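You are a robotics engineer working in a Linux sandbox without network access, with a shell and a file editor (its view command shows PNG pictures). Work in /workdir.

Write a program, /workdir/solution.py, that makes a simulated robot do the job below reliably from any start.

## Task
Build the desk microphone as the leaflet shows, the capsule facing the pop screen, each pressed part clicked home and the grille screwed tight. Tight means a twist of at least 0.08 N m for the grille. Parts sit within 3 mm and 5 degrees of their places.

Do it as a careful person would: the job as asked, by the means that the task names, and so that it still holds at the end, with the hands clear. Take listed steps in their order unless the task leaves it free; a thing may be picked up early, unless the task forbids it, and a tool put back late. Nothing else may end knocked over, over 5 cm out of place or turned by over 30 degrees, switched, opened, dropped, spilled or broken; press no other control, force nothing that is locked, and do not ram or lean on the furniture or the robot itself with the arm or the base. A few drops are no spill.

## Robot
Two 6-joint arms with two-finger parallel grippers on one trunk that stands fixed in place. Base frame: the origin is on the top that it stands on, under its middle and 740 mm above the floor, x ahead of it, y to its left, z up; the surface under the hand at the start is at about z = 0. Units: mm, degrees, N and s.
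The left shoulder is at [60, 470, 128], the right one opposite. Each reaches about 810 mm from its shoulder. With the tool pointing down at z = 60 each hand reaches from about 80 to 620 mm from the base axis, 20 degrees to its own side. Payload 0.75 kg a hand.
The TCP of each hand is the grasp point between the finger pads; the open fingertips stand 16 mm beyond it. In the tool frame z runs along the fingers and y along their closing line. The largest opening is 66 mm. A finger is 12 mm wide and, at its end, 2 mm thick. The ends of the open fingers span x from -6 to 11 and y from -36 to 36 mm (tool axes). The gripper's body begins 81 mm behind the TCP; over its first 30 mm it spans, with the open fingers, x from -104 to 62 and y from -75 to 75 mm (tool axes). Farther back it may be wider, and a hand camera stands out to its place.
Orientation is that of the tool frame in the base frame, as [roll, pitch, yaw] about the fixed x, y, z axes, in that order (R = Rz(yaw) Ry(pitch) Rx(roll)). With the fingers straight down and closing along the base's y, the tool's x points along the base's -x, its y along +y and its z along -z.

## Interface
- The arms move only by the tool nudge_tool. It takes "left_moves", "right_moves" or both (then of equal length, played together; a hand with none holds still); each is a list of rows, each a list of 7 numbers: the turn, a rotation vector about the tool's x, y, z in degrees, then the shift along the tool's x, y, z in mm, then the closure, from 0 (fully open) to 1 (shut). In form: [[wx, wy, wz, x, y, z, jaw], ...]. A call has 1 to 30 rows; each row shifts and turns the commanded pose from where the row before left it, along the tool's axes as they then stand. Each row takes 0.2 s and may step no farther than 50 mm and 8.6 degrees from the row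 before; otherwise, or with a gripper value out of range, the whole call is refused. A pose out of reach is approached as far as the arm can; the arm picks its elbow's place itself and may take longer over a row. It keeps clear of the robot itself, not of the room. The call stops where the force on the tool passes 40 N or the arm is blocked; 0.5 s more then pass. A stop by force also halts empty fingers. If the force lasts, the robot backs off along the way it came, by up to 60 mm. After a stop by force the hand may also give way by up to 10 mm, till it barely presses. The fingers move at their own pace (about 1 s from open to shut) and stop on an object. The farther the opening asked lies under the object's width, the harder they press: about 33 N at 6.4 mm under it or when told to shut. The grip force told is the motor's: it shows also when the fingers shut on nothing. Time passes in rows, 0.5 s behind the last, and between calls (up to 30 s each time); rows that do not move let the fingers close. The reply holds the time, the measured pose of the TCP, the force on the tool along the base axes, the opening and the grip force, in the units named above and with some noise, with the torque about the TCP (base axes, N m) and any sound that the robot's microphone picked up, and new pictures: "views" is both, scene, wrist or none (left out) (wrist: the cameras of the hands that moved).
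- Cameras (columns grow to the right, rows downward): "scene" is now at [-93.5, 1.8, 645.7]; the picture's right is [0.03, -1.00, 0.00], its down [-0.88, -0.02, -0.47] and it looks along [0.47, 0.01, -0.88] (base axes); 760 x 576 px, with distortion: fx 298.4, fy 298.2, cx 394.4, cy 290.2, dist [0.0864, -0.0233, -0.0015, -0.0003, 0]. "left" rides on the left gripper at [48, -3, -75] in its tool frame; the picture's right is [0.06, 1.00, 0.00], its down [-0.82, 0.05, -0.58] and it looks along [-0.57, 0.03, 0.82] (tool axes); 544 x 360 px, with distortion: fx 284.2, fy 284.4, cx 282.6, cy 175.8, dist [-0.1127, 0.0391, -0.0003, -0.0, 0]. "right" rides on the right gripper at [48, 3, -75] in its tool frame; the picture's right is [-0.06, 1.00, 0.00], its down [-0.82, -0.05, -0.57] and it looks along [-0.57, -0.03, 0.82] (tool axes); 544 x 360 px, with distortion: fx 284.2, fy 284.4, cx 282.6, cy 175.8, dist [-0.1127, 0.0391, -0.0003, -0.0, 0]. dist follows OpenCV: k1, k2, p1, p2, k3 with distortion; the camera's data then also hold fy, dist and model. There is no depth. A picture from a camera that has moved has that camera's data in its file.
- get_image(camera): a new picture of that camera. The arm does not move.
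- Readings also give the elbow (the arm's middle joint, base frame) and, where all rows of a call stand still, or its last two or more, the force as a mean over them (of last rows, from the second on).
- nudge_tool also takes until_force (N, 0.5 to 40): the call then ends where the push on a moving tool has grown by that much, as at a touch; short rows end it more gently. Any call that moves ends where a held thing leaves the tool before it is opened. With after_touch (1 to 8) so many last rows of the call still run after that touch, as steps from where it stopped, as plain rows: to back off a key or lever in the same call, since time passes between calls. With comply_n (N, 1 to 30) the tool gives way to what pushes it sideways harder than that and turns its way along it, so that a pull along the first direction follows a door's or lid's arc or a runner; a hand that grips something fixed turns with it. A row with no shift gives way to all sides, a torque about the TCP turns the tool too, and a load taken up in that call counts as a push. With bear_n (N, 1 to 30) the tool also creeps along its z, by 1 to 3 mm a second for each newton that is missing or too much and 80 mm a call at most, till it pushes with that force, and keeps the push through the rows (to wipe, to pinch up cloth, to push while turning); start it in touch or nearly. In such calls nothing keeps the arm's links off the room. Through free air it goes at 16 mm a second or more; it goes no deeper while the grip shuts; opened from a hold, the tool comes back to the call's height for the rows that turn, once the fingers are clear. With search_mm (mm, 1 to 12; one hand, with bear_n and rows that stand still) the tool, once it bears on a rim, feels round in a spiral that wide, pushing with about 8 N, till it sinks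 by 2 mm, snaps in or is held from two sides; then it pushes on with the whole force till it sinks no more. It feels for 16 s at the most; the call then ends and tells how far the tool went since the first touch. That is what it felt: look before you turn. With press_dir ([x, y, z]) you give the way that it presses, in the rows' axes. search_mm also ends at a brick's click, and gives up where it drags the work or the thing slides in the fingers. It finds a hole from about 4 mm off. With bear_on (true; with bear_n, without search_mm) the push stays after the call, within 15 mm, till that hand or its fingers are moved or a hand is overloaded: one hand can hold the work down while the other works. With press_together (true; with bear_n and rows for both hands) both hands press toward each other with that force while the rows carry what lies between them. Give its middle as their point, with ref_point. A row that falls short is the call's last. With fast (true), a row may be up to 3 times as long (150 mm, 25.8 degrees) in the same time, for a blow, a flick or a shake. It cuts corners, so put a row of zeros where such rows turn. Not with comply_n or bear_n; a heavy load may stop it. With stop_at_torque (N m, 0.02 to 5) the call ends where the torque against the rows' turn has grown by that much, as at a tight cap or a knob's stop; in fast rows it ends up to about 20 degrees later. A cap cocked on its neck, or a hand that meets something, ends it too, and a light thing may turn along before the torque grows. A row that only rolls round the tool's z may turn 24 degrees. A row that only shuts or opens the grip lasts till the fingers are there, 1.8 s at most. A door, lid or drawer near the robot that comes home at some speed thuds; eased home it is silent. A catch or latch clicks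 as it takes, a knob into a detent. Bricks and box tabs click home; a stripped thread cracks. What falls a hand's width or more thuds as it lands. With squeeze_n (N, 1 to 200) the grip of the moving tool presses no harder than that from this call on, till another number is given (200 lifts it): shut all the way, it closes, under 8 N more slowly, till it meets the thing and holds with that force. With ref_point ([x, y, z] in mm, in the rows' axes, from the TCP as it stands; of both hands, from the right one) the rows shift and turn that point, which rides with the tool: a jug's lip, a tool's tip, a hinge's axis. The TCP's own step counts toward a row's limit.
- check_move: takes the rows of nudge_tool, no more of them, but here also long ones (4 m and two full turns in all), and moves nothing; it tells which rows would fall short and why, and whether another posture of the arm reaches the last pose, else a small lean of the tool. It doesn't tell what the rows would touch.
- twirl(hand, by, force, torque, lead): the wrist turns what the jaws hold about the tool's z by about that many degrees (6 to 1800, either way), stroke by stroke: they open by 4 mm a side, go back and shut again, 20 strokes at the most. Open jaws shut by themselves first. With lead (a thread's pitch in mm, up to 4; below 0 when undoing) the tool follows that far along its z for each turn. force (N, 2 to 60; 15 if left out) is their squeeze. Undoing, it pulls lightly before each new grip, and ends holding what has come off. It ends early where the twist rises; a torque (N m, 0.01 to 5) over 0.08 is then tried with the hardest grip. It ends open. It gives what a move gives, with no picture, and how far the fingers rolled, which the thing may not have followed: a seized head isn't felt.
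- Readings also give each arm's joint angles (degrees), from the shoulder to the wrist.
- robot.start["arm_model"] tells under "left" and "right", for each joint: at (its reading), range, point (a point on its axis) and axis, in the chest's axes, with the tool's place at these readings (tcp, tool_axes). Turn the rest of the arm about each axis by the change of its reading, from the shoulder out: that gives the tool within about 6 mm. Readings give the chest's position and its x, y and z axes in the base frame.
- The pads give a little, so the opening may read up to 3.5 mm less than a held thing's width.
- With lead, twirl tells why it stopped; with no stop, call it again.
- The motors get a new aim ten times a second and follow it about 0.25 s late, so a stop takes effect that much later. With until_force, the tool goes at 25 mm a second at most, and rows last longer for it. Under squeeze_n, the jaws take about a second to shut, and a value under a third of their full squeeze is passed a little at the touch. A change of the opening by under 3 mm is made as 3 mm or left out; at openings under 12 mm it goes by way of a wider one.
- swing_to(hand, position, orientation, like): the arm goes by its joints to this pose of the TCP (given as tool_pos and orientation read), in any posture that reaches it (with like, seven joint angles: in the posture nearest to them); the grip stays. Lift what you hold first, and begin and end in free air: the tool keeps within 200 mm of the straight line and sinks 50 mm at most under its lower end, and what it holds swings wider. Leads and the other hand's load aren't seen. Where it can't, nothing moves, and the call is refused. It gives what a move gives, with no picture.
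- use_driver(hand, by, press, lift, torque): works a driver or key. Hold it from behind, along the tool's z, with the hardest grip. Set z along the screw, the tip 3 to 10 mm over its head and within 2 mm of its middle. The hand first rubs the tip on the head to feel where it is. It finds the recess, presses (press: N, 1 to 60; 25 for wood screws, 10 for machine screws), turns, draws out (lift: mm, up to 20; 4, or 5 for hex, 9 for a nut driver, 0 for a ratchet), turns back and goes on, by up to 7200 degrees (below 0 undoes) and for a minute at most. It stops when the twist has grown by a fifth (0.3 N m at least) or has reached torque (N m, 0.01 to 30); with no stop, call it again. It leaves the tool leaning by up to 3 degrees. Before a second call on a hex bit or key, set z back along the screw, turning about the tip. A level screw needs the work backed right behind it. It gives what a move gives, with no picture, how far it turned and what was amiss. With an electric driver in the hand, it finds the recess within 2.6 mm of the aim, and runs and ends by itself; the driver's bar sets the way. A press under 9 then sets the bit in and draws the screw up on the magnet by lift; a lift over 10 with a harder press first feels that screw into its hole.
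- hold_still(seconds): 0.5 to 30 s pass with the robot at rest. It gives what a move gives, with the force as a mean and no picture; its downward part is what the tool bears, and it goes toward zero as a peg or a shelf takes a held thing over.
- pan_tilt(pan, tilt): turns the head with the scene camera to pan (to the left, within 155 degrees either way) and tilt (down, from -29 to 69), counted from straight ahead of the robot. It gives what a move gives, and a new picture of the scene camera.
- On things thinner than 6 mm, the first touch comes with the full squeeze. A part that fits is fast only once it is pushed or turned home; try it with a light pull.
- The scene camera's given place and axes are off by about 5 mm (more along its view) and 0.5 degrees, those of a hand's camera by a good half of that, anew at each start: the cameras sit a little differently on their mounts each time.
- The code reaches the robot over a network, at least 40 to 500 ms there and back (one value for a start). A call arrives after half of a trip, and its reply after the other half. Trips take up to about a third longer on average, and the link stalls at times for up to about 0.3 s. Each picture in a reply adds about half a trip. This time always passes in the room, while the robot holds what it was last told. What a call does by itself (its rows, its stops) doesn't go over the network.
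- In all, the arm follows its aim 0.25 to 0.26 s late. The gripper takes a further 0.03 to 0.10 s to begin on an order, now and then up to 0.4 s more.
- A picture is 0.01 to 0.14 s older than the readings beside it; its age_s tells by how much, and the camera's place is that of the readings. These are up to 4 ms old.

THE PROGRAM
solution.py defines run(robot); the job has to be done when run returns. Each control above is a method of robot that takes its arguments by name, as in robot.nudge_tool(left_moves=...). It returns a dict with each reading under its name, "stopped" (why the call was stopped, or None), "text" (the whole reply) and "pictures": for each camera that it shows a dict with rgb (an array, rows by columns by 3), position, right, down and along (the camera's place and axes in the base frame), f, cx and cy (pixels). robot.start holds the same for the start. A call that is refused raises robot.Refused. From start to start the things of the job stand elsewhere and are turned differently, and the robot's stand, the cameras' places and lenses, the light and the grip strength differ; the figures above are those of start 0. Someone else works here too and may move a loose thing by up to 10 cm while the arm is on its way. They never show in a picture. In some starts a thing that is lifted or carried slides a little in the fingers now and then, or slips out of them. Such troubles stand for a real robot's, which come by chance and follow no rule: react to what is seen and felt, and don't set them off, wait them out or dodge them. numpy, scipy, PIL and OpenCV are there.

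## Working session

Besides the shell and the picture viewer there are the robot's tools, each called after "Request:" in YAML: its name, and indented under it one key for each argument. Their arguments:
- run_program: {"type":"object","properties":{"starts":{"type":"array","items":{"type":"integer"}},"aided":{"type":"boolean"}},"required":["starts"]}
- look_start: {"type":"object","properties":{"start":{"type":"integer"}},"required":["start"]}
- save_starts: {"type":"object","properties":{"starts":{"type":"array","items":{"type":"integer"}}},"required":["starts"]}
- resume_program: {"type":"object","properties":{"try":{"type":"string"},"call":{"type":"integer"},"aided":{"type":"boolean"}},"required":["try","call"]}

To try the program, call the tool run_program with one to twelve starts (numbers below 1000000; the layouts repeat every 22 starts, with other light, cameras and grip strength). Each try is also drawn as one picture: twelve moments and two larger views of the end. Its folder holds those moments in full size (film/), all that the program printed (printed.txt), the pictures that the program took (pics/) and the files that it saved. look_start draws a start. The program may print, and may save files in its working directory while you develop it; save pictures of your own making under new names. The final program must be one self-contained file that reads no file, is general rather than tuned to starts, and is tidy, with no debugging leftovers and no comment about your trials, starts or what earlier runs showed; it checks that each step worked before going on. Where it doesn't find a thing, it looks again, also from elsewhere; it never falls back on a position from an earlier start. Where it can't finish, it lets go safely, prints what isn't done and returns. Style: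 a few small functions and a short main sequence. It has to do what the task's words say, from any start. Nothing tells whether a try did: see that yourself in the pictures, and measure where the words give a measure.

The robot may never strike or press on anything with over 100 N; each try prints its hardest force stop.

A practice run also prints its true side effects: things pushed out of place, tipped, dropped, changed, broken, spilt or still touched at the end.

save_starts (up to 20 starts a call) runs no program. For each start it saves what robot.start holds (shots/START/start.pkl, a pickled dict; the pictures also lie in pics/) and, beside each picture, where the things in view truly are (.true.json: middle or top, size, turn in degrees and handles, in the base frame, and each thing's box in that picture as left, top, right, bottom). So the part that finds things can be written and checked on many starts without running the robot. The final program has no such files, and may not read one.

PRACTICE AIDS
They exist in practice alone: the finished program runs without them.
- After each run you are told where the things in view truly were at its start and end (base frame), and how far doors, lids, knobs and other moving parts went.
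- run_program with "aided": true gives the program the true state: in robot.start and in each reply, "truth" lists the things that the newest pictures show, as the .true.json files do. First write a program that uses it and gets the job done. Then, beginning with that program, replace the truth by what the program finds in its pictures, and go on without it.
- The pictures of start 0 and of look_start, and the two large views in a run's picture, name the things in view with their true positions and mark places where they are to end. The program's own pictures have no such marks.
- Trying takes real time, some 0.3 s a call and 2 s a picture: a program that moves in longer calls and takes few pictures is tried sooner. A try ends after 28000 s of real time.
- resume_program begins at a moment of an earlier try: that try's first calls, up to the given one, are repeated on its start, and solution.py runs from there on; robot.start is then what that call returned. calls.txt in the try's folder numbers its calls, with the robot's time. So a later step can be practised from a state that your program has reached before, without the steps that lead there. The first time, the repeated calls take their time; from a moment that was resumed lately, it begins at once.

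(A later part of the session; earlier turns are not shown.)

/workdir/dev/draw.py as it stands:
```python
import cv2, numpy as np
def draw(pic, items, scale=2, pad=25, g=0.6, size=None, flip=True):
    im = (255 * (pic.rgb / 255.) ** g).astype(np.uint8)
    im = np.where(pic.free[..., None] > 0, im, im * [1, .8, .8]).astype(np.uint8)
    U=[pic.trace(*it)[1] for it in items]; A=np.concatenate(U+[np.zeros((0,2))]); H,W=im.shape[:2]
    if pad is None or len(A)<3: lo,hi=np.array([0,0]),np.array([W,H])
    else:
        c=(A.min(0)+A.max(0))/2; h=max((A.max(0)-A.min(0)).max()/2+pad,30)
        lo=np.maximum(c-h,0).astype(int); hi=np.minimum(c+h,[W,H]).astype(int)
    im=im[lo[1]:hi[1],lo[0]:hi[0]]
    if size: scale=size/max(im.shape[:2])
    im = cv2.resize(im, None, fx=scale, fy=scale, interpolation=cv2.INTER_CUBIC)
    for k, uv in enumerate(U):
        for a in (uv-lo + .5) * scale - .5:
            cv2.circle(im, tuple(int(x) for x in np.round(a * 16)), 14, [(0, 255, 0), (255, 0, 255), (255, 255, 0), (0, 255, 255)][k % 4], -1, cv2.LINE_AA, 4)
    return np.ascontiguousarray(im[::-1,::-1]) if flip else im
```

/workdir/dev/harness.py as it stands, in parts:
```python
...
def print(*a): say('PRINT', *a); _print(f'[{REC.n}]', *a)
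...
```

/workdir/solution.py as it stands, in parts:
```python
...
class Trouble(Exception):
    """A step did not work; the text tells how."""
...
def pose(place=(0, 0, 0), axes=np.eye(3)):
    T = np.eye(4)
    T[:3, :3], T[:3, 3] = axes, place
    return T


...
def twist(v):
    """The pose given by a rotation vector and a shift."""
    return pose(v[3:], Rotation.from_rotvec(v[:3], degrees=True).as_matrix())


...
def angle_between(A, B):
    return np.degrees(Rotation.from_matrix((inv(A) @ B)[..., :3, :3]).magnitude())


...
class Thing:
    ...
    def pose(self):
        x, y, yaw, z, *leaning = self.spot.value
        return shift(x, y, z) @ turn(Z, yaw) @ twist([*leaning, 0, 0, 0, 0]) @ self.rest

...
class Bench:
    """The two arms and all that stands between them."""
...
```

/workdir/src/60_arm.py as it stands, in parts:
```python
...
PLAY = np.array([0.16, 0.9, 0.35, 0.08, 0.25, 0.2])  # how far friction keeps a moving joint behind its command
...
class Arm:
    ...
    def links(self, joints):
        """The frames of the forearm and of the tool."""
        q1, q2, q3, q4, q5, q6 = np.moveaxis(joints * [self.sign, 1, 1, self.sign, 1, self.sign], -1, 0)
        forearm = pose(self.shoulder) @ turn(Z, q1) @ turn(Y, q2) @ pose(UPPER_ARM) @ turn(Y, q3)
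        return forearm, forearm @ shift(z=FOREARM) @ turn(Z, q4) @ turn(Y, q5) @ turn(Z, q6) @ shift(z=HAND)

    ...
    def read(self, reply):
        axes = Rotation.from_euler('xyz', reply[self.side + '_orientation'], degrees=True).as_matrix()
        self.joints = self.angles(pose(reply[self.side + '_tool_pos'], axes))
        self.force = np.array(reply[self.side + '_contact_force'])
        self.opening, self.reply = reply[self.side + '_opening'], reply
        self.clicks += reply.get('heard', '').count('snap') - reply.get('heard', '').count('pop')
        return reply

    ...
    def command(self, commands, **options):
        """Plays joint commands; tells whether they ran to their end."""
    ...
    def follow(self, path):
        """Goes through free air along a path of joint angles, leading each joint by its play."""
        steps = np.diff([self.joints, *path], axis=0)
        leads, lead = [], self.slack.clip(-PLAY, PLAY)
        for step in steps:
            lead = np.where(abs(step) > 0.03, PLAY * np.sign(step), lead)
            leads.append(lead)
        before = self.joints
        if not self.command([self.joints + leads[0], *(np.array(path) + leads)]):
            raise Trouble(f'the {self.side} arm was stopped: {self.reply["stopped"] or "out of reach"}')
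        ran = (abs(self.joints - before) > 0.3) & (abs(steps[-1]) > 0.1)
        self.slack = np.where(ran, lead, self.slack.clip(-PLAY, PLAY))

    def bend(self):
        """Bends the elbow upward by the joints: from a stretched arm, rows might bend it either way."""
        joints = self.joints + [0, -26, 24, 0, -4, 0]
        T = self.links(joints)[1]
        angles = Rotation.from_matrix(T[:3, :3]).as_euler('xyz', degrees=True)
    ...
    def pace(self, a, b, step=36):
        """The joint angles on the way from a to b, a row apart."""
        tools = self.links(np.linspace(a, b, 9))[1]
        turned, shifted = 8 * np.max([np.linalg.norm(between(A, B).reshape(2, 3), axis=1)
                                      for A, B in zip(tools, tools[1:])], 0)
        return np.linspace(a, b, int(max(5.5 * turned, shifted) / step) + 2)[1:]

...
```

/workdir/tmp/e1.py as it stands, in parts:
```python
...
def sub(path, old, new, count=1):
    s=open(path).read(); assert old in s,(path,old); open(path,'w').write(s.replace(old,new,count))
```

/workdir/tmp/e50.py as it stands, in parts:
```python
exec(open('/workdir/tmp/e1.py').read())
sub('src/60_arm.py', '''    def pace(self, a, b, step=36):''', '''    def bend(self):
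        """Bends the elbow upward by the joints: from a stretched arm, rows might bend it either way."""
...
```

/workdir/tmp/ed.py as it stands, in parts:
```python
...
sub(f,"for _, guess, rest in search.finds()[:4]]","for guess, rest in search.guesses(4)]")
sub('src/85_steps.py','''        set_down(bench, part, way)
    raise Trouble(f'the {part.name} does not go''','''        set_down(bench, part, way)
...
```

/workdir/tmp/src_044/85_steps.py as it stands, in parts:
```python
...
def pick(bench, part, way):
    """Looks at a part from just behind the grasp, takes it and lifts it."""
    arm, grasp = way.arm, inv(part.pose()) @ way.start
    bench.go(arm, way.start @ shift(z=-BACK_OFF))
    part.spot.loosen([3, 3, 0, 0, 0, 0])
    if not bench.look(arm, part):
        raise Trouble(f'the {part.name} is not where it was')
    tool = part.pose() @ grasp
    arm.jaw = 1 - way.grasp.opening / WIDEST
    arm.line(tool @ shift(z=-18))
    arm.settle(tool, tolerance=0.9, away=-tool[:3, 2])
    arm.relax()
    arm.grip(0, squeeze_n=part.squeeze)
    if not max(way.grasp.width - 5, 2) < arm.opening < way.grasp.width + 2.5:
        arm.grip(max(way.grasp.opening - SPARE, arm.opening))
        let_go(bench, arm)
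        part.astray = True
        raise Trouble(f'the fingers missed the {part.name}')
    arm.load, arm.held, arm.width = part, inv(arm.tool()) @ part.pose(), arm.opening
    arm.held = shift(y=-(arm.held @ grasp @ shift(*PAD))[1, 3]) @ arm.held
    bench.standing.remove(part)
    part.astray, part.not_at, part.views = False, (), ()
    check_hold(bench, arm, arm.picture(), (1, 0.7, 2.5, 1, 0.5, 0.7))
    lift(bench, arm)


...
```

```bash
cd /workdir; cat src/80_plans.py
```

```text
# ---------------------------------------------------------------- choosing grasps

BACK_OFF = 45  # how far behind a grasp the hand stops to look
HOVER = 18  # how far above everything a part is brought over its seat
FINGER_FACE = np.linspace(np.linspace([-0.5, 0, 15], [9.2, 0, 15], 9), np.linspace([-15, 0, -25], [17, 0, -25], 9), 11)


def fits_hand(part, grasp):
    """Whether a part in this grasp is clear of the hand's body, and of the fingers but for where they pinch it."""
    faces = FINGER_FACE.reshape(-1, 3) + Y * (grasp.width / 2 + 0.7)
    points = apply(grasp.pose, np.vstack([HAND_BALLS[:, :3], faces, faces * [1, -1, 1]]))
    needed = np.r_[HAND_BALLS[:, 3] + 6, np.zeros(2 * len(faces))]
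    return all((solid.distance(points) > needed).all() for solid in part.shape)


def holds(bench, part, T, grasps, support=None, lift=25):
    """The ways to hold a part at T, coming from behind and going up by lift: {(arm, grasp): [(cost, tool), ...]}."""
    found = {}
    for arm, grasp in itertools.product(bench.arms, grasps):
        for tool in T @ turn(Z, part.turns) @ grasp.pose:
            if tool[2, 2] < 0.1 and np.linalg.norm(tool[:3, 3] - HAND * tool[:3, 2] - arm.shoulder) < 610:
                found.setdefault((arm, grasp.opening), []).append((grasp, tool))
    ways = {}
    for (arm, opening), options in found.items():
        tools = np.array([tool for _, tool in options])
        joints = arm.solve(np.array([tools, tools @ shift(z=-BACK_OFF), shift(z=lift) @ tools]))
        cost = arm.strain(joints).max(0) + np.where(np.ptp(joints, axis=0).max(-1) < 40, 0, np.inf)
        cost += 12 * np.maximum((tools @ arm.mount)[:, 2, 2] + 0.4, 0)  # a camera that looks up misses the table
        which = np.isfinite(cost)
        touch = bench.clearance(arm, joints[:, which], opening, skip=[part]).min(0)
        room = bench.clearance(arm, joints[:, which], opening, skip=[part], support=support, tips=20).min(0)
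        cost[which] += 16 * np.maximum(1 - room / 22, 0) ** 3 + np.select([touch < -5, touch < -0.5], [np.inf, 15])
        for k in np.argsort(cost)[:np.isfinite(cost).sum()]:
            ways.setdefault((arm, options[k][0]), []).append((cost[k], tools[k]))
    return ways


@dataclass
class Carry:
    cost: float
    arm: Arm
    grasp: Grasp
    start: np.ndarray  # the tool's pose at the pick
    goal: np.ndarray  # and where it lets go
    tip: float = None  # how the part is to rest on the table; None: it goes to its seat


def carries(starts, goals, tip=None):
    """The ways for one hand to get from the starts to the goals, the easiest first."""
    found = []
    for arm, grasp in [key for key in starts if key in goals]:
        for (a, start), (b, goal) in itertools.product(starts[arm, grasp][:4], goals[arm, grasp][:3]):
            swing = abs(arm.solve(start) - arm.solve(goal)).max() / 200
            found.append(Carry((grasp.cost if tip is None else 0) + a + b + swing, arm, grasp, start, goal, tip))
    return sorted(found, key=lambda carry: carry.cost)


def permitted(bench, arm, tool):
    """Whether the robot lets the hand come to this pose, and a little beyond, without meeting its own body."""
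    bench.park(bench.other(arm))
    around = arm.solve(np.array([shift(x, y) @ tool for x, y in ((4, 0), (0, 4), (-4, 0), (0, -4))]))
    stops = arm.joints, drawn_in(arm.joints), drawn_in(around[0]), around[0]
    path = np.vstack([*(np.linspace(a, b, 8)[1:] for a, b in zip(stops, stops[1:])), around])
    return max(arm.barred(path), default=0) < 0.85


def first_permitted(bench, ways):
    known = {}
    for way in itertools.takewhile(lambda _: len(known) < 120, sorted(ways, key=lambda way: way.cost)):
        for tool in (way.start, way.goal):
            if (way.arm, tool.tobytes()) not in known:
                known[way.arm, tool.tobytes()] = permitted(bench, way.arm, tool)
            if not known[way.arm, tool.tobytes()]:
                break
        else:
            return way
    return None


def free_places(bench, part, tip):
    """Poses on the table, well clear of all else, where a part could be laid: the handiest first."""
    rest, solids = part.resting(tip), bench.fixed() + bench.solids([part])
    yaws = (0,) if tip in (0, 180) else range(0, 360, 30)
    spots = np.array(list(itertools.product(range(60, 361, 20), range(-320, 321, 20), [15])))
    room = np.min([solid.distance(spots) for solid in solids], 0)
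    merit, places = np.minimum(room, 90) - np.linalg.norm(spots - [220, 0, 0], axis=1) / 8, []
    while len(places) < 8 * len(yaws) and merit.max() > -np.inf:
        spot = spots[merit.argmax()]
        merit[np.linalg.norm(spots - spot, axis=1) < 70] = -np.inf
        places += [shift(*spot[:2]) @ turn(Z, yaw) @ rest for yaw in yaws]
    return [T for T in places if min(solid.distance(apply(T, part.points())).min() for solid in solids) > 15]


def relays(bench, part, tips, starts, seats):
    """The ways to lay a part on the table in the first of the tips from which its seat can be reached."""
    found = []
    for tip in tips:
        for T in free_places(bench, part, tip):
            there = holds(bench, part, T, dict.fromkeys(grasp for _, grasp in [*starts, *seats]))
            onward = carries(there, seats) if part.turn_shows(tip) else []
            for way in carries(starts, there, tip)[:4]:
                way.cost += onward[0].cost + 4 if onward else 40 + tip
                found.append(way)
        if any(way.cost < 40 for way in found):
            break
    return found


def plan(bench, part, handicap=0):
    """The next carry: straight to the seat, else to a place on the table from which the seat is easier to reach.

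    The handicap counts against the straight way.
    """
    seating, spare = ([grasp for grasp in group if fits_hand(part, grasp)] for group in (part.grasps, part.spare))
    holder = bench.holder()
    if holder:
        seating.append(Grasp(inv(holder.held), holder.width, handicap))
        starts = {(holder, seating[-1]): [(0, holder.tool())]}
    else:
        starts = holds(bench, part, part.pose(), seating + spare, bench.rack)
    seats = holds(bench, part, bench.foot.pose() @ part.seat, seating, bench.foot, part.depth + part.above + HOVER)
    straight = carries(starts, seats) if handicap < np.inf and part.turn_shows(lean(part.pose())) else []
    best = first_permitted(bench, straight)
    if best and best.cost < 9:
        return best
    best = first_permitted(bench, relays(bench, part, sorted(part.tips), starts, seats) + [best] * bool(best))
    for tip in (70, 50, 25, 0) if holder else ():  # as flat as the hand can lay it
        best = best or first_permitted(bench, relays(bench, part, [tip], starts, {}))
    if best is None:
        raise Trouble(f'no hand can take the {part.name} further')
    return best
```

```bash
cd /workdir; sed -n 100,120p runs/043_start132/dev.txt | cut -c1-260; echo ...; sed -n 296,320p runs/043_start132/dev.txt | cut -c1-300; sed -n 1,80p dev/harness.py
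```

```text
[68 196]     grip 66 -> 64.3 0.0
[68 196]  LOCATE capsule deck
[71 204]    head 0 69
[71 204]   survey foot:0.58/5 leaflet:0.46/27 rack:0.52/5 screen:0.63/4 sleeve:0.80/3 deck:0.39/9 band:0.71/6 board:0.30/15 damper:0.80/6 capsule:0.59/7 knob:0.80/8 grille:0.48/10 cup:0.34/9 tube:0.47/8
[71 204]  INSPECT capsule deck
[75 213]     search capsule deck 0.38 at [  76. -271.   25.] lean 90 miss 7
[79 229]     search capsule deck 0.61 at [  88. -290.   25.] lean 90 miss 7
[79 229]     placed capsule deck [  87. -290.   25.] lean 90 miss 7
[79 229]   fit19 look capsule deck q=0.47 d [0.05 0.   0.01 0.09 0.07 0.01] prior [4.  0.3 0.2 1.  3.4 3.2] 0.5s
[79 229]       slot 0
[81 229]  PICK capsule deck
[84 257]   fit20 look capsule deck q=0.41 d [-0.03  0.01 -0.02  0.08 -0.99 -0.15] prior [0.8 0.3 0.5 0.5 3.3 3.3] 0.6s
[84 257]       slot 0
[84 257]   fit21 look capsule deck q=0.41 d [-0.11  0.07 -0.08  0.11 -0.99 -0.06] prior [1.5 0.6 1.  2.  5.6 4.1] 0.6s
[84 257]       slot 0
[86 263]    STOPPED stopped in row 8 (right hand): the force on the tool passed its limit at 46 N (the readings are from after the stop); the commanded pose is now the measured one
[86 263]       settle off [ 3.23 -2.64  1.73] rot [-0.2 -0.2 -0.2] F [ 0.1 -2.1  5.5] op 65.3 stopped in row 8 (right hand): the force on the tool passed its limit at 46 N (the readings are from after the stop); the commanded pose is now the measured one
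[86 263] PRINT setup the right arm was stopped
[86 263] ==== overturned capsule deck
[86 263]  LOCATE capsule deck
[89 271]    head 0 69
...
[248 661]    head 0 69
[248 661]   survey foot:0.57/6 leaflet:0.46/27 rack:0.53/5 screen:0.63/4 sleeve:0.80/3 deck:0.54/5 band:0.71/6 board:0.30/15 damper:0.80/6 capsule:0.59/7 knob:0.80/8 grille:0.47/10 cup:0.29/9 tube:0.47/8
[248 661]  INSPECT bottom cup
[252 669]     search bottom cup 0.25 at [ 182. -169.   26.] lean 101 miss 7
[256 681]     search bottom cup 0.31 at [ 185. -170.   26.] lean 101 miss 4
[256 681]     placed bottom cup [ 182. -170.   26.] lean 101 miss 7
[256 681]   fit60 look bottom cup q=0.29 d [-0.12  0.01 -0.02  0.02 -0.03 -0.15] prior [4.  0.3 0.8 0.8 3.3 3.2] 0.3s
[256 681]       slot 0
[256 681]   fit61 look bottom cup q=0.29 d [-0.2   0.13 -0.   -0.5   0.29 -0.33] prior [4.1 0.9 0.9 3.4 5.2 6.1] 0.3s
[256 681]       slot 0
[256 681] PRINT bottom cup seen 101 true 102 miss 7
[258 681]   plan 17.0 right w43 tip 0 tilt 56 45 [  43.    2.  160.  118.   42. -155.] [108.   5. 144. -53.  57. -29.] to [ 132. -240.   23.]
[258 681]  PICK bottom cup
[261 703]   fit62 look bottom cup q=0.40 d [-0.04  0.08 -0.   -0.17  0.81 -0.08] prior [1.2 0.3 0.5 0.9 3.3 3.2] 0.4s
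[261 703]       slot -89.5
[261 703]   fit63 look bottom cup q=0.40 d [ 0.01  0.11 -0.04 -0.2   0.82 -0.06] prior [1.7 0.7 0.9 3.4 5.8 4.6] 0.5s
[261 703]       slot -89.5
[262 708]    STOPPED stopped in row 17 (right hand): the force on the tool passed its limit at 46 N (the readings are from after the stop); the commanded pose is now the measured one
[262 708]       stopped in row 17 (right hand): the force on the tool passed its limit at 46 N (the readings are from after the stop); the commanded pose is now the measured one
[262 708] PRINT the right arm was stopped: stopped in row 17 (right hand): the force on the tool passed its limit at 46 N (the readings are from after the stop); the commanded pose is now the measured one
[262 708]  LOCATE bottom cup
[262 708] PRINT the right arm finds no clear way
[262 708]  LOCATE bottom cup
[262 708] PRINT the right arm finds no clear way
[262 708]  LOCATE bottom cup


# ================================================================ development harness
import pickle, os, sys, time, traceback, glob
sys.path.insert(0, '/workdir/dev')
from draw import draw
np.set_printoptions(precision=2, suppress=True, linewidth=220)
TRUE = {'foot': 'microphone foot', 'rack': 'parts rack', 'leaflet': 'microphone leaflet'}
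class Rec:
    def __init__(s, robot):
        s._r = robot; s.start = robot.start; s.Refused = robot.Refused; s.n = 0; s.t = robot.start['time']; s.truth = {}; s.note(robot.start); s.log = []; s.last=robot.start
    def note(s, r):
        for t in r.get('truth') or []: s.truth[t['name']] = t
    def __getattr__(s, n):
        if n.startswith('__'): raise AttributeError(n)
        f = getattr(s._r, n)
        def g(**k):
            if s.n > 1300: raise SystemError('too many calls')
            try: r = f(**k)
            except s.Refused as e: say('REFUSED', n, e); s.n += 1; raise
            s.n += 1; s.t = r.get('time', s.t); s.note(r); s.last=r
            s.log.append((n, k, {a: b for a, b in r.items() if a != 'pictures'}))
            if r.get('heard'): say('   SOUND', r['heard'])
            if n == 'twirl': say('   twirl', r[k['hand'] + '_tool_pos'], r['stopped'], r.get('fingers rolled'))
            elif r.get('stopped'): say('   STOPPED', r['stopped'])
            return r
        return g
REC = None; FITS = []; SEARCHES = []
LOGF = None
def say(*a):
    global LOGF
    LOGF = LOGF or open('dev.txt', 'w')
    _print(f'[{REC.n} {REC.t:.0f}]' if REC else '', *a, file=LOGF, flush=True)
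_print = print
def print(*a): say('PRINT', *a); _print(f'[{REC.n}]', *a)
def picdata(p): return dict(png=cv2.imencode('.png', p.rgb)[1], free=np.packbits(p.free), lens=p.lens, dist=p.distortion, camera=p.camera.copy())
def coverdata(cover): return [(c.round,c.half,c.frame,c.bore,c.mark) for c in cover]
_fit = Picture.fit
def fit(self, shape, prior, covariance, cover=(), tries=40):
    t = time.process_time(); out = _fit(self, shape, prior, covariance, cover, tries)
    if tries != 40: return out
    fr = sys._getframe(2); fr = sys._getframe(3) if fr.f_code.co_name == 'fit' else fr; name = getattr(sys._getframe(1).f_locals.get('self'), 'name', '?')
    say(f'  fit{len(FITS)} {fr.f_code.co_name} {name} q={out[0]:.2f} d', between(prior, out[1]), 'prior', np.sqrt(np.diag(covariance)).round(1), f'{time.process_time()-t:.1f}s')
    im = draw(self, [(shape, out[1], cover)], size=400, pad=20)
    cv2.putText(im, f'{len(FITS)} {name} {out[0]:.2f}', (4, 16), 0, .55, (255, 255, 0), 1, cv2.LINE_AA)
    os.makedirs('fits', exist_ok=True); cv2.imwrite(f'fits/{len(FITS):03d}.jpg', im[..., ::-1])
    FITS.append(dict(picdata(self), name=name, fn=fr.f_code.co_name, prior=prior, cov=covariance, out=out, cover=coverdata(cover), n=REC.n))
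    return out
Picture.fit = fit
traced_slot = Picture.slot_turn
def slot_turn(self, *a):
    r = traced_slot(self, *a)
    if sys._getframe(2).f_code.co_name != 'sharpen': say('      slot', r)
    return r
Picture.slot_turn = slot_turn
def truth_of(thing): return REC.truth.get(TRUE.get(thing.name, thing.name))
def miss(thing, T=None):
    t = truth_of(thing)
    if t is None: return '?'
    p = apply(thing.pose() if T is None else T, thing.points()); d = (p.min(0) + p.max(0)) / 2 - t['centre']
    return f'{np.linalg.norm(d[:2]):.0f}' + ('!!' if np.linalg.norm(d[:2]) > 20 and thing.name != 'leaflet' else '')
def wrap(main):
    def run(robot):
        global REC
        REC = Rec(robot)
        try: main(REC)
        except Exception: say(traceback.format_exc()); _print(traceback.format_exc()[-900:])
        pickle.dump(FITS, open('fits.pkl', 'wb')); pickle.dump(REC.log, open('calls.pkl', 'wb'))
        _print('calls', REC.n, 'time', REC.t, 'cpu', round(time.process_time()))
    return run
Rec.__getstate__ = lambda s: {}
def traced(owner, name, after=None, before=None):
    f = owner[name] if isinstance(owner, dict) else getattr(owner, name)
    def g(*a, **k):
        if before: before(*a, **k)
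        r = f(*a, **k)
        if after: after(r, *a, **k)
        return r
    if isinstance(owner, dict): owner[name] = g
    else: setattr(owner, name, g)
```

```bash
cd /workdir; sed -n 1,206p src/40_parts.py; grep -n "def slot_turn" -A32 src/30_pictures.py; grep -n "def angle_between" -A6 src/10_geometry.py
```

```text
# ---------------------------------------------------------------- the things of the job

PAD = np.array([3.0, 0, 9])  # the middle of the finger pads in the tool frame
TIP = np.array([4.5, 0, 12.3])  # where they take hold of something that lies flat
END = np.array([4.4, 0, 16])  # the end of the shut fingers
WIDEST, SPARE = 66, 16  # how far the fingers open, and how much wider than a part
ANY_TURN = np.arange(0, 360, 15)
HALF_TURN = np.array([0, 180])
ANY_SIDE = range(0, 180, 15)
UPRIGHT, SLANTED, FLAT = (0, 15, -15, 30, -30), (45, -45, 55, -55), (65, -65, 75, -75, 90, -90)
BEYOND = (105, -105, 120, -120)
POST, SHAFT, SOCKET = shift(35, 0), shift(-12, -32), shift(-60, 0)
UNDER = turn(X, 180)  # the frame of what faces down
PLATE = 18  # the height of the foot's plate


@dataclass(eq=False)
class Grasp:
    pose: np.ndarray  # of the tool, in the frame of the part
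    width: float
    cost: float = 0

    @property
    def opening(self):
        return min(self.width + SPARE, WIDEST) if self.width else 0


def pinches(lowest, width, tilts=UPRIGHT, sides=(0,), frame=np.eye(4), cost=0, at=PAD):
    """Grasps across a part's axis whose fingertips stay above lowest."""
    return [Grasp(frame @ shift(z=lowest + 7 * np.cos(np.radians(t)) + 6.5 * abs(np.sin(np.radians(t))))
                  @ turn(Z, side) @ turn(Y, 180 + t) @ shift(*-at), width, cost + (abs(t) - abs(tilts[0])) / 25)
            for side in sides for t in tilts]


def rim_pinches(tilts, rolls=(0,), middle=28.8, width=32):
    """Grasps across the capsule's disc, which lies flat at first, or along the whole capsule."""
    return [Grasp(shift(z=middle) @ turn(X, roll) @ turn(Y, 180 + way * t) @ shift(*-TIP), width)
            for t in tilts for roll in rolls for way in (1, -1)]


def overturned(height):
    return shift(z=height) @ UNDER


@dataclass(eq=False)
class Thing:
    """Something on the bench. Its frame has z up, as it stands in the finished microphone."""
    name: str
    shape: list
    turns: np.ndarray  # the turns about z that leave it the same
    tint: tuple  # how much lighter, redder and bluer than the table it looks, and how patchy
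    tips: tuple = (0,)  # by how much it can be tipped over and rest on the table, the usual way first
    seat: np.ndarray = None  # its pose on the foot
    depth: float = 0  # how far it slides onto its seat
    above: float = 0  # how much higher it has to pass on its way there
    clicks: bool = False
    screws: bool = False
    grasps: list = ()  # for putting it in place
    spare: list = ()  # for turning it over
    squeeze: float = 200
    play: float = 4  # how far above its seat it may stand until it is pressed or screwed home
    wiggle: float = 0  # by how much it is turned to and fro where it catches
    berth: np.ndarray = None  # its pose in the rack, if it comes there
    slot: tuple = ()  # the height and the length of the slot in its top
    grain: list = ()  # lines that its reflections run along
    rolls: tuple = ()  # by how much it may have rolled over sideways after a fall

    # what is found out about it
    home: bool = False  # whether it was heard to click or felt to be tight
    wound: float = 0  # how far it was screwed
    fitted: tuple = ()  # the solids of the parts that it bears
    laid: tuple = ()  # the tip in which it was laid down
    astray: bool = False  # whether it may have fallen, any way up
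    not_at: tuple = ()  # places where it only seemed to be
    views: tuple = ()  # the tool poses from which it was looked at
    score: float = 0  # how well it showed from the head
    rest: np.ndarray = None  # its pose relative to its spot
    spot: object = None  # x, y, yaw, and how far it is raised and leans

    def pose(self):
        x, y, yaw, z, *leaning = self.spot.value
        return shift(x, y, z) @ turn(Z, yaw) @ twist([*leaning, 0, 0, 0, 0]) @ self.rest

    def solids(self):
        return [*self.shape, *self.fitted]

    def placed(self):
        return [solid for solid in moved(self.solids(), self.pose()) if not solid.mark]

    def points(self):
        return np.vstack([apply(solid.frame, solid.corners()) for solid in self.shape])

    def middle(self, T=None):
        return apply(self.pose() if T is None else T, self.points()).mean(0)

    def fit(self, picture, prior, covariance, cover, tries=40):
        """As Picture.fit, with the turn taken from the slot where there is one."""
        quality, T, covariance = picture.fit(self.solids(), prior, covariance, cover, tries)
        if self.slot:
            T = T @ turn(Z, picture.slot_turn(T @ shift(z=self.slot[0]), self.slot[1], cover))
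        return quality, T, covariance

    def trust(self, T):
        """How much a find at T counts: less for each time that it only seemed to be there."""
        return 0.55 ** sum(np.linalg.norm(self.middle(T) - place) < 30 for place in self.not_at)

    def is_grey(self):
        return np.abs(self.tint[:3]).sum() < 0.4

    def plainness(self):
        """A key to sort by: colourful things are easier to find than grey ones, and large ones than small ones."""
        return self.is_grey(), -np.ptp(self.points(), axis=0).prod()

    def turn_shows(self, tip):
        """Whether its turn about its own axis is known well enough when it is tipped over by so much."""
        return tip < 30 or 0 not in self.tips or len(self.turns) > 2

    def resting(self, tip, axis=Y):
        """Its pose on the table, tipped over by so much, with its middle over the origin."""
        points = apply(turn(axis, tip), self.points())
        middle = (points.min(0) + points.max(0)) / 2
        return shift(-middle[0], -middle[1] * axis[0], -points[:, 2].min() * (tip != 0)) @ turn(axis, tip)

    def rests(self):
        """The ways in which it may now rest on the table."""
        if self.astray:
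            return [self.resting(tip) for tip in self.tips] + [self.resting(roll, X) for roll in self.rolls]
        return [self.resting(tip) for tip in self.laid or self.tips[:self.berth is None]]


def make_foot():
    return Thing('foot', [
        Solid((180.3, 110.3), 2.2, 19, bevel=5, crease=0), Solid(12, 19, 59.7, POST, weight=0.5, base=0),
        Solid((8.1, 8.1), 59.7, 73.7, POST, base=0), Solid(10.9, 19, 20.3, SHAFT, weight=0.5),
        Solid(5.9, 20.3, 29, SHAFT, weight=0.5, base=0), Solid((18.1, 18.1), 19, 33.6, SOCKET, weight=0.7, base=0.3),
        Solid((9.2, 9.2), 33.6, 33.6, SOCKET)], np.array([0]), (-0.75, -0.05, 0.1, 0.2))


def make_rack():
    return Thing('rack', [Solid((150, 60), 0, 20)], HALF_TURN, (-0.2, 0.2, -0.25, 0.25))


def make_leaflet():
    sheet = shift(0, -96) @ turn(X, -27)
    return Thing('leaflet', [Solid((420, 4), 0, 297, sheet, crease=0),
                             Solid((110, 68), 2, 2, sheet @ shift(140, 0, 44) @ turn(X, 90), weight=0.5)],
                 np.array([0]), (0.1, 0, 0, 0.6))


def make_parts():
    """The parts in the order of the leaflet."""
    disc, ring = shift(z=28.8) @ turn(Y, 90), shift(z=159.4) @ turn(Y, 90)
    return [
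        Thing('gain knob', [Solid(22.5, 0, 17.4, crease=0), Solid(18.3, 17.4, 17.4), Solid(6.4, 0, 0, UNDER)],
              ANY_TURN, (-0.05, 0.1, -0.3, 0.25), (0, 90, 180), SHAFT @ shift(z=20.2), depth=9, clicks=True,
              grasps=pinches(3, 23),
              spare=pinches(1.5, 23, SLANTED + FLAT) + pinches(1.5, 23, SLANTED, frame=overturned(17.4))),
        Thing('stem tube', [Solid(22, 0, 29.6, bore=13.1)],
              ANY_TURN, (-0.35, 0, 0, 0.3), (0, 90), POST @ shift(z=18), depth=56,
              grasps=pinches(10, 22), spare=pinches(9, 22, SLANTED + FLAT)),
        Thing('rubber damper', [Solid(38, 0, 12.2, bore=13.1)],
              ANY_TURN, (-0.45, 0.75, -0.1, 0.3), (0, 90), POST @ shift(z=47.3), depth=26.7, squeeze=11,
              grasps=pinches(1.5, 38), spare=pinches(1.5, 38, SLANTED + FLAT)),
        Thing('bottom cup', [Solid(49.9, 0, 7.8), Solid(43, 7.8, 24.5, base=0.3), Solid(39.9, 26, 26),
                             Solid((2.3, 27), 24.7, 24.7, weight=2.5), Solid((8.6, 8.6), 0, 0, UNDER, weight=4)],
              HALF_TURN, (-0.1, -0.03, 0.04, 0.25), (0, 101, 180), POST @ shift(z=60), depth=14, clicks=True,
              slot=(25.4, 27), grasps=pinches(10, 43, sides=ANY_SIDE),
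              spare=pinches(9.5, 43, SLANTED + FLAT, ANY_SIDE) + pinches(12, 50, SLANTED, ANY_SIDE, overturned(26))),
        Thing('circuit board', [Solid((1.6, 26), 0, 62, bevel=0.2, crease=0.3),
                                Solid((11.7, 17.7), 35.7, 54, crease=0.5)],
              HALF_TURN, (-0.6, 0.4, -0.2, 0.3), (88,), POST @ shift(z=78), depth=8, clicks=True, play=3,
              wiggle=2, berth=shift(-55, 0, 6.2),
              grasps=pinches(38, 26, UPRIGHT + SLANTED + FLAT, at=TIP) + pinches(39, 12, sides=(90,), cost=6),
              spare=pinches(38, 26, BEYOND, at=TIP)),
        Thing('brass band', [Solid(53.1, 0, 10.3, bore=44)],
              ANY_TURN, (-0.5, 0.08, -0.25, 0.25), (0, 90), POST @ shift(z=68), depth=18, above=56,
              grasps=pinches(1.5, 53), spare=pinches(1.5, 53, SLANTED + FLAT)),
        Thing('body sleeve', [Solid(49.9, 0, 63.5, bore=43.9)],
              ANY_TURN, (-0.8, -0.6, 0.13, 0.5), (0, 90), POST @ shift(z=78), depth=8, above=56,
              grasps=pinches(38, 50), spare=pinches(26, 50, SLANTED + FLAT)),
        Thing('capsule deck', [Solid(43, 0, 6.5, weight=0.3), Solid(50.3, 6.5, 16), Solid(41.7, 16, 23.3, base=0.3),
                               Solid((4.8, 13), 23, 23, weight=5), Solid((2.4, 27), 0, 0, UNDER, weight=2.5)],
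              HALF_TURN, (-1.05, 0, 0.07, 0.25), (0, 90, 180), POST @ shift(z=135), depth=7, clicks=True,
              slot=(23, 15), grasps=pinches(7, 50, sides=ANY_SIDE),
              spare=pinches(4, 50, SLANTED + FLAT, ANY_SIDE) + pinches(4, 50, SLANTED, ANY_SIDE, overturned(23.3))),
        Thing('capsule', [Solid(31.8, -6.1, 6.1, disc, crease=0.5), Solid((11.9, 17.9), 7.1, 13.8, crease=0.5),
                          Solid((4.2, 12), 0, 7.1, crease=0.5), Solid(24.6, 6.1, 6.1, disc, weight=0.5),
                          Solid(24.6, 6.1, 6.1, disc @ turn(Y, 180), weight=0.5)],
              HALF_TURN, (-0.25, 0.15, -0.55, 0.3), (90,), POST @ shift(z=151.3), depth=7, clicks=True,
              rolls=(71,), grasps=rim_pinches((45, 60, 75)) + pinches(20, 12, SLANTED + FLAT, (90,), cost=1),
              spare=rim_pinches((75, 90, 105, 120), (0, 25, -25))
              + rim_pinches((90, 98, 106, 120), (90, -90), 22.3, 45)),
        Thing('grille', [Solid(50, -13.2, 0, UNDER, bore=42), Solid(49, 1, 65, bevel=14.5, crease=0, base=0)],
              ANY_TURN, (-0.2, 0, 0.03, 0.45), (90, 0, 180), POST @ shift(z=151), depth=10, above=38, screws=True,
              play=6.5, grain=[Wire(apply(turn(Z, ANY_TURN[::2]), [[24.5, 0, 18], [24.5, 0, 54]]))],
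              grasps=pinches(24, 49, UPRIGHT + SLANTED + FLAT),
              spare=pinches(24, 49, SLANTED + FLAT, frame=overturned(65))),
        Thing('pop screen', [Solid((8, 8), 0, 14), Solid((13.8, 13.8), 14, 43.6, crease=0.4),
                             Solid(6.9, 43.6, 114, base=0), Solid(92.5, -4.5, 4.5, ring, bevel=4.5, crease=0)],
              HALF_TURN, (-0.8, -0.03, 0.1, 0.3), (91,), SOCKET @ shift(z=19.6), depth=14, above=8, clicks=True,
              berth=shift(50, 0, 6.2),
              grasps=pinches(26, 14, SLANTED + FLAT, (0, 90)) + pinches(26, 14, SLANTED + FLAT, cost=3, at=TIP)
              + [grasp for z in (47, 67, 87) for grasp in pinches(z, 7, SLANTED + FLAT, ANY_SIDE, cost=z / 20)],
              spare=pinches(26, 14, BEYOND, (90,), at=TIP) + pinches(26, 14, BEYOND, at=TIP))]


149:    def slot_turn(self, T, length, cover=()):
150-        """By how much T has to be turned for the straight edges round its origin to run along its y axis."""
151-        turns = np.arange(-90, 90, 0.5)
152-        grid = np.stack(np.meshgrid(np.linspace(-4.5, 4.5, 31), np.linspace(-0.5, 0.5, 27) * length, [0]), -1)
153-        points = apply(T @ turn(Z, turns), grid.reshape(-1, 3))
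154-        pixels, few = self.project(points), points[::30, ::10].reshape(-1, 3)
155-        hidden = ~self.shows(self.project(few)) | np.any([solid.hides(few, np.zeros(3)) for solid in cover], 0)
156-        if hidden.mean() > 0.1 or T[:3, 2] @ unit(T[:3, 3]) > -0.35:
157-            return 0
158-        tones = cv2.remap(self.tone.mean(2), pixels.astype(np.float32), None, cv2.INTER_CUBIC)
159-        return turns[(np.diff(tones.reshape(-1, 27, 31).mean(1)) ** 2).sum(1).argmax()]
160-
161-    def motion(self, T, points):
162-        """How the pixels of the points move with each of the six twists of T."""
163-        nudged = [points + 0.01 * np.radians(np.cross(axis, points)) for axis in np.eye(3)]
164-        nudged += [points + 0.01 * axis for axis in np.eye(3)]
165-        return np.stack([self.project(apply(T, p)) - self.project(apply(T, points)) for p in nudged], -1) / 0.01
166-
167-    def refine(self, shape, T, prior, covariance, spreads=(4, 3, 2, 1.5, 1.2, 1.2), cover=()):
168-        """Draws the outline onto the edges: the share that found one, the pose and its covariance.
169-
170-        Where little of the outline is in view, the share tends to UNSEEN.
171-        """
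172-        known = inv(covariance)
173-        for spread in spreads:
174-            p, uv, normal, weight = self.trace(shape, T, cover)
175-            if len(p) < 10:
176-                return UNSEEN, prior, covariance
177-            offset, clear = self.nearest_edges(uv, normal, spread)
178-            J, strayed, step = np.einsum('ni,nij->nj', normal, self.motion(T, p)), between(prior, T), np.zeros(6)
179-            for _ in range(5):
180-                w = weight * clear / (1 + ((offset - J @ step) / (0.6 * spread)) ** 2) ** 2
181-                H = J.T * w @ J / 4 + known
68:def angle_between(A, B):
69-    return np.degrees(Rotation.from_matrix((inv(A) @ B)[..., :3, :3]).magnitude())
70-
71-
72-def apply(T, points):
73-    return np.asarray(points) @ np.swapaxes(T[..., :3, :3], -1, -2) + T[..., None, :3, 3]
74-
```

```bash
cd /workdir; cat > tmp/e51.py <<'E'
exec(open('/workdir/tmp/e1.py').read())
sub('src/85_steps.py', '''    tool = part.pose() @ grasp
    arm.jaw''', '''    tool = part.pose() @ grasp
    if angle_between(tool, way.start) > 25:
        raise Trouble(f'the {part.name} is not turned as it seemed to be')
    arm.jaw''')
sub('src/60_arm.py', '''        """Goes through free air along a path of joint angles, leading each joint by its play."""
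        steps = np.diff([self.joints, *path], axis=0)
        leads, lead = [], self.slack.clip(-PLAY, PLAY)
        for step in steps:
            lead = np.where(abs(step) > 0.03, PLAY * np.sign(step), lead)
            leads.append(lead)
        before = self.joints
        if not self.command([self.joints + leads[0], *(np.array(path) + leads)]):
            raise Trouble(f'the {self.side} arm was stopped: {self.reply["stopped"] or "out of reach"}')
        ran = (abs(self.joints - before) > 0.3) & (abs(steps[-1]) > 0.1)
''', '''        """Goes through free air along a path of joint angles, leading each joint by its play.

        Where it bumps into something, it goes back the way it came.
        """
        path = np.array([self.joints, *path])
        steps, leads, lead = np.diff(path, axis=0), [], self.slack.clip(-PLAY, PLAY)
        for step in steps:
            lead = np.where(abs(step) > 0.03, PLAY * np.sign(step), lead)
            leads.append(lead)
        if not self.command(path + [leads[0], *leads]):
            cause = self.reply['stopped'] or 'out of reach'
            if 'force' in cause:
                self.command(path[:abs(path - self.joints).max(1).argmin()][::-1])
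            raise Trouble(f'the {self.side} arm was stopped: {cause}')
        ran = (abs(self.joints - path[0]) > 0.3) & (abs(steps[-1]) > 0.1)
''')
E
python tmp/e51.py; dev/build.sh; awk 'length>120' solution.py | wc -l
cat > tmp/fake.py <<'E'
import pickle, numpy as np, sys, importlib.util
def load(p):
    sp=importlib.util.spec_from_file_location('m'+str(abs(hash(p))),p); m=importlib.util.module_from_spec(sp); sys.modules[sp.name]=m; sp.loader.exec_module(m); return m
from scipy.spatial.transform import Rotation
s=pickle.load(open('shots/2/start.pkl','rb'))
logs=[]
for p in ('tmp/final_044.py','solution.py'):
  S=load(p)
  for stop in (None,0,7):
    class R:
        start=s; T=None; log=[]; stop=None
        def nudge_tool(self, right_moves, **k):
            self.log.append(np.array(right_moves)); st=None
            for i,r in enumerate(right_moves):
                if i==self.stop: st='the force on the tool passed its limit'; self.stop=None; break
                self.T=self.T@S.twist(np.array(r[:6]))
            return dict(s, stopped=st, text='', right_tool_pos=self.T[:3,3], right_orientation=Rotation.from_matrix(self.T[:3,:3]).as_euler('xyz',degrees=True))
    r=R(); r.log=[]; r.stop=stop; b=S.Bench(r); a=b.arms[1]; r.T=a.links(a.joints)[1]; q0=a.joints
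    try: a.follow(a.pace(a.joints,S.PARKED))
    except S.Trouble as t: print(t)
    print(p,stop,[len(l) for l in r.log],(a.joints-q0).round(1)); 
    if stop is None: logs.append(r.log[0])
print(abs(logs[0]-logs[1]).max())
E
python tmp/fake.py
```

```text
1870 solution.py
0
tmp/final_044.py None [16] [-61.2 -41.   49.6  -0.  -10.  -61.2]
the right arm was stopped: the force on the tool passed its limit
tmp/final_044.py 0 [16] [ 0.  0. -0.  0.  0.  0.]
the right arm was stopped: the force on the tool passed its limit
tmp/final_044.py 7 [16] [-24.6 -16.9  20.1  -0.   -4.2 -24.6]
solution.py None [16] [-61.2 -41.   49.6  -0.  -10.  -61.2]
the right arm was stopped: the force on the tool passed its limit
solution.py 0 [16] [ 0.  0. -0.  0.  0.  0.]
the right arm was stopped: the force on the tool passed its limit
solution.py 7 [16, 6] [-0.  0. -0.  0.  0.  0.]
0.0
```

Request:
run_program:
  starts: [148]
  aided: false

```text
start 148: the program ran to its end; ended at 1232 s after 691 calls; force stops 0; side effects: none; picture: runs/046_start148/film.png
truly, at the start (base frame, mm): microphone foot middle [186.0, -6.0, 37.0], turned -86.0 degrees; stem tube middle [285.0, -54.0, 15.0], turned -61.0 degrees; rubber damper middle [300.0, 18.0, 6.0], turned 67.0 degrees; brass band middle [199.0, 183.0, 5.0], turned -73.0 degrees; body sleeve middle [123.0, 141.0, 32.0], turned -94.0 degrees; gain knob middle [286.0, -132.0, 9.0], turned -128.0 degrees; bottom cup middle [186.0, 360.0, 13.0], turned -123.0 degrees; circuit board middle [289.0, -197.0, 37.0], turned -106.0 degrees; capsule middle [0.0, -165.0, 6.0], turned 97.0 degrees; grille middle [107.0, -289.0, 25.0], turned -96.0 degrees; pop screen middle [260.0, -298.0, 109.0], turned -106.0 degrees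; microphone leaflet middle [511.0, -48.0, 133.0], turned -93.0 degrees; parts rack middle [274.0, -250.0, 10.0], turned -106.0 degrees
truly, at the end (base frame, mm): microphone foot middle [186.0, -6.0, 37.0], turned -86.0 degrees; stem tube middle [188.0, -41.0, 33.0], turned -34.0 degrees; brass band middle [188.0, -41.0, 73.0], turned -142.0 degrees; body sleeve middle [188.0, -41.0, 110.0], turned -96.0 degrees; gain knob middle [154.0, 4.0, 29.0], turned -88.0 degrees; bottom cup middle [188.0, -41.0, 73.0], turned -86.0 degrees; circuit board middle [188.0, -41.0, 109.0], turned -85.0 degrees; capsule deck middle [188.0, -41.0, 147.0], turned 94.0 degrees; capsule middle [188.0, -41.0, 174.0], turned -87.0 degrees; grille middle [188.0, -41.0, 184.0], turned -67.0 degrees; pop screen middle [182.0, 54.0, 122.0], turned -87.0 degrees; parts rack middle [274.0, -251.0, 10.0], turned -106.0 degrees
```

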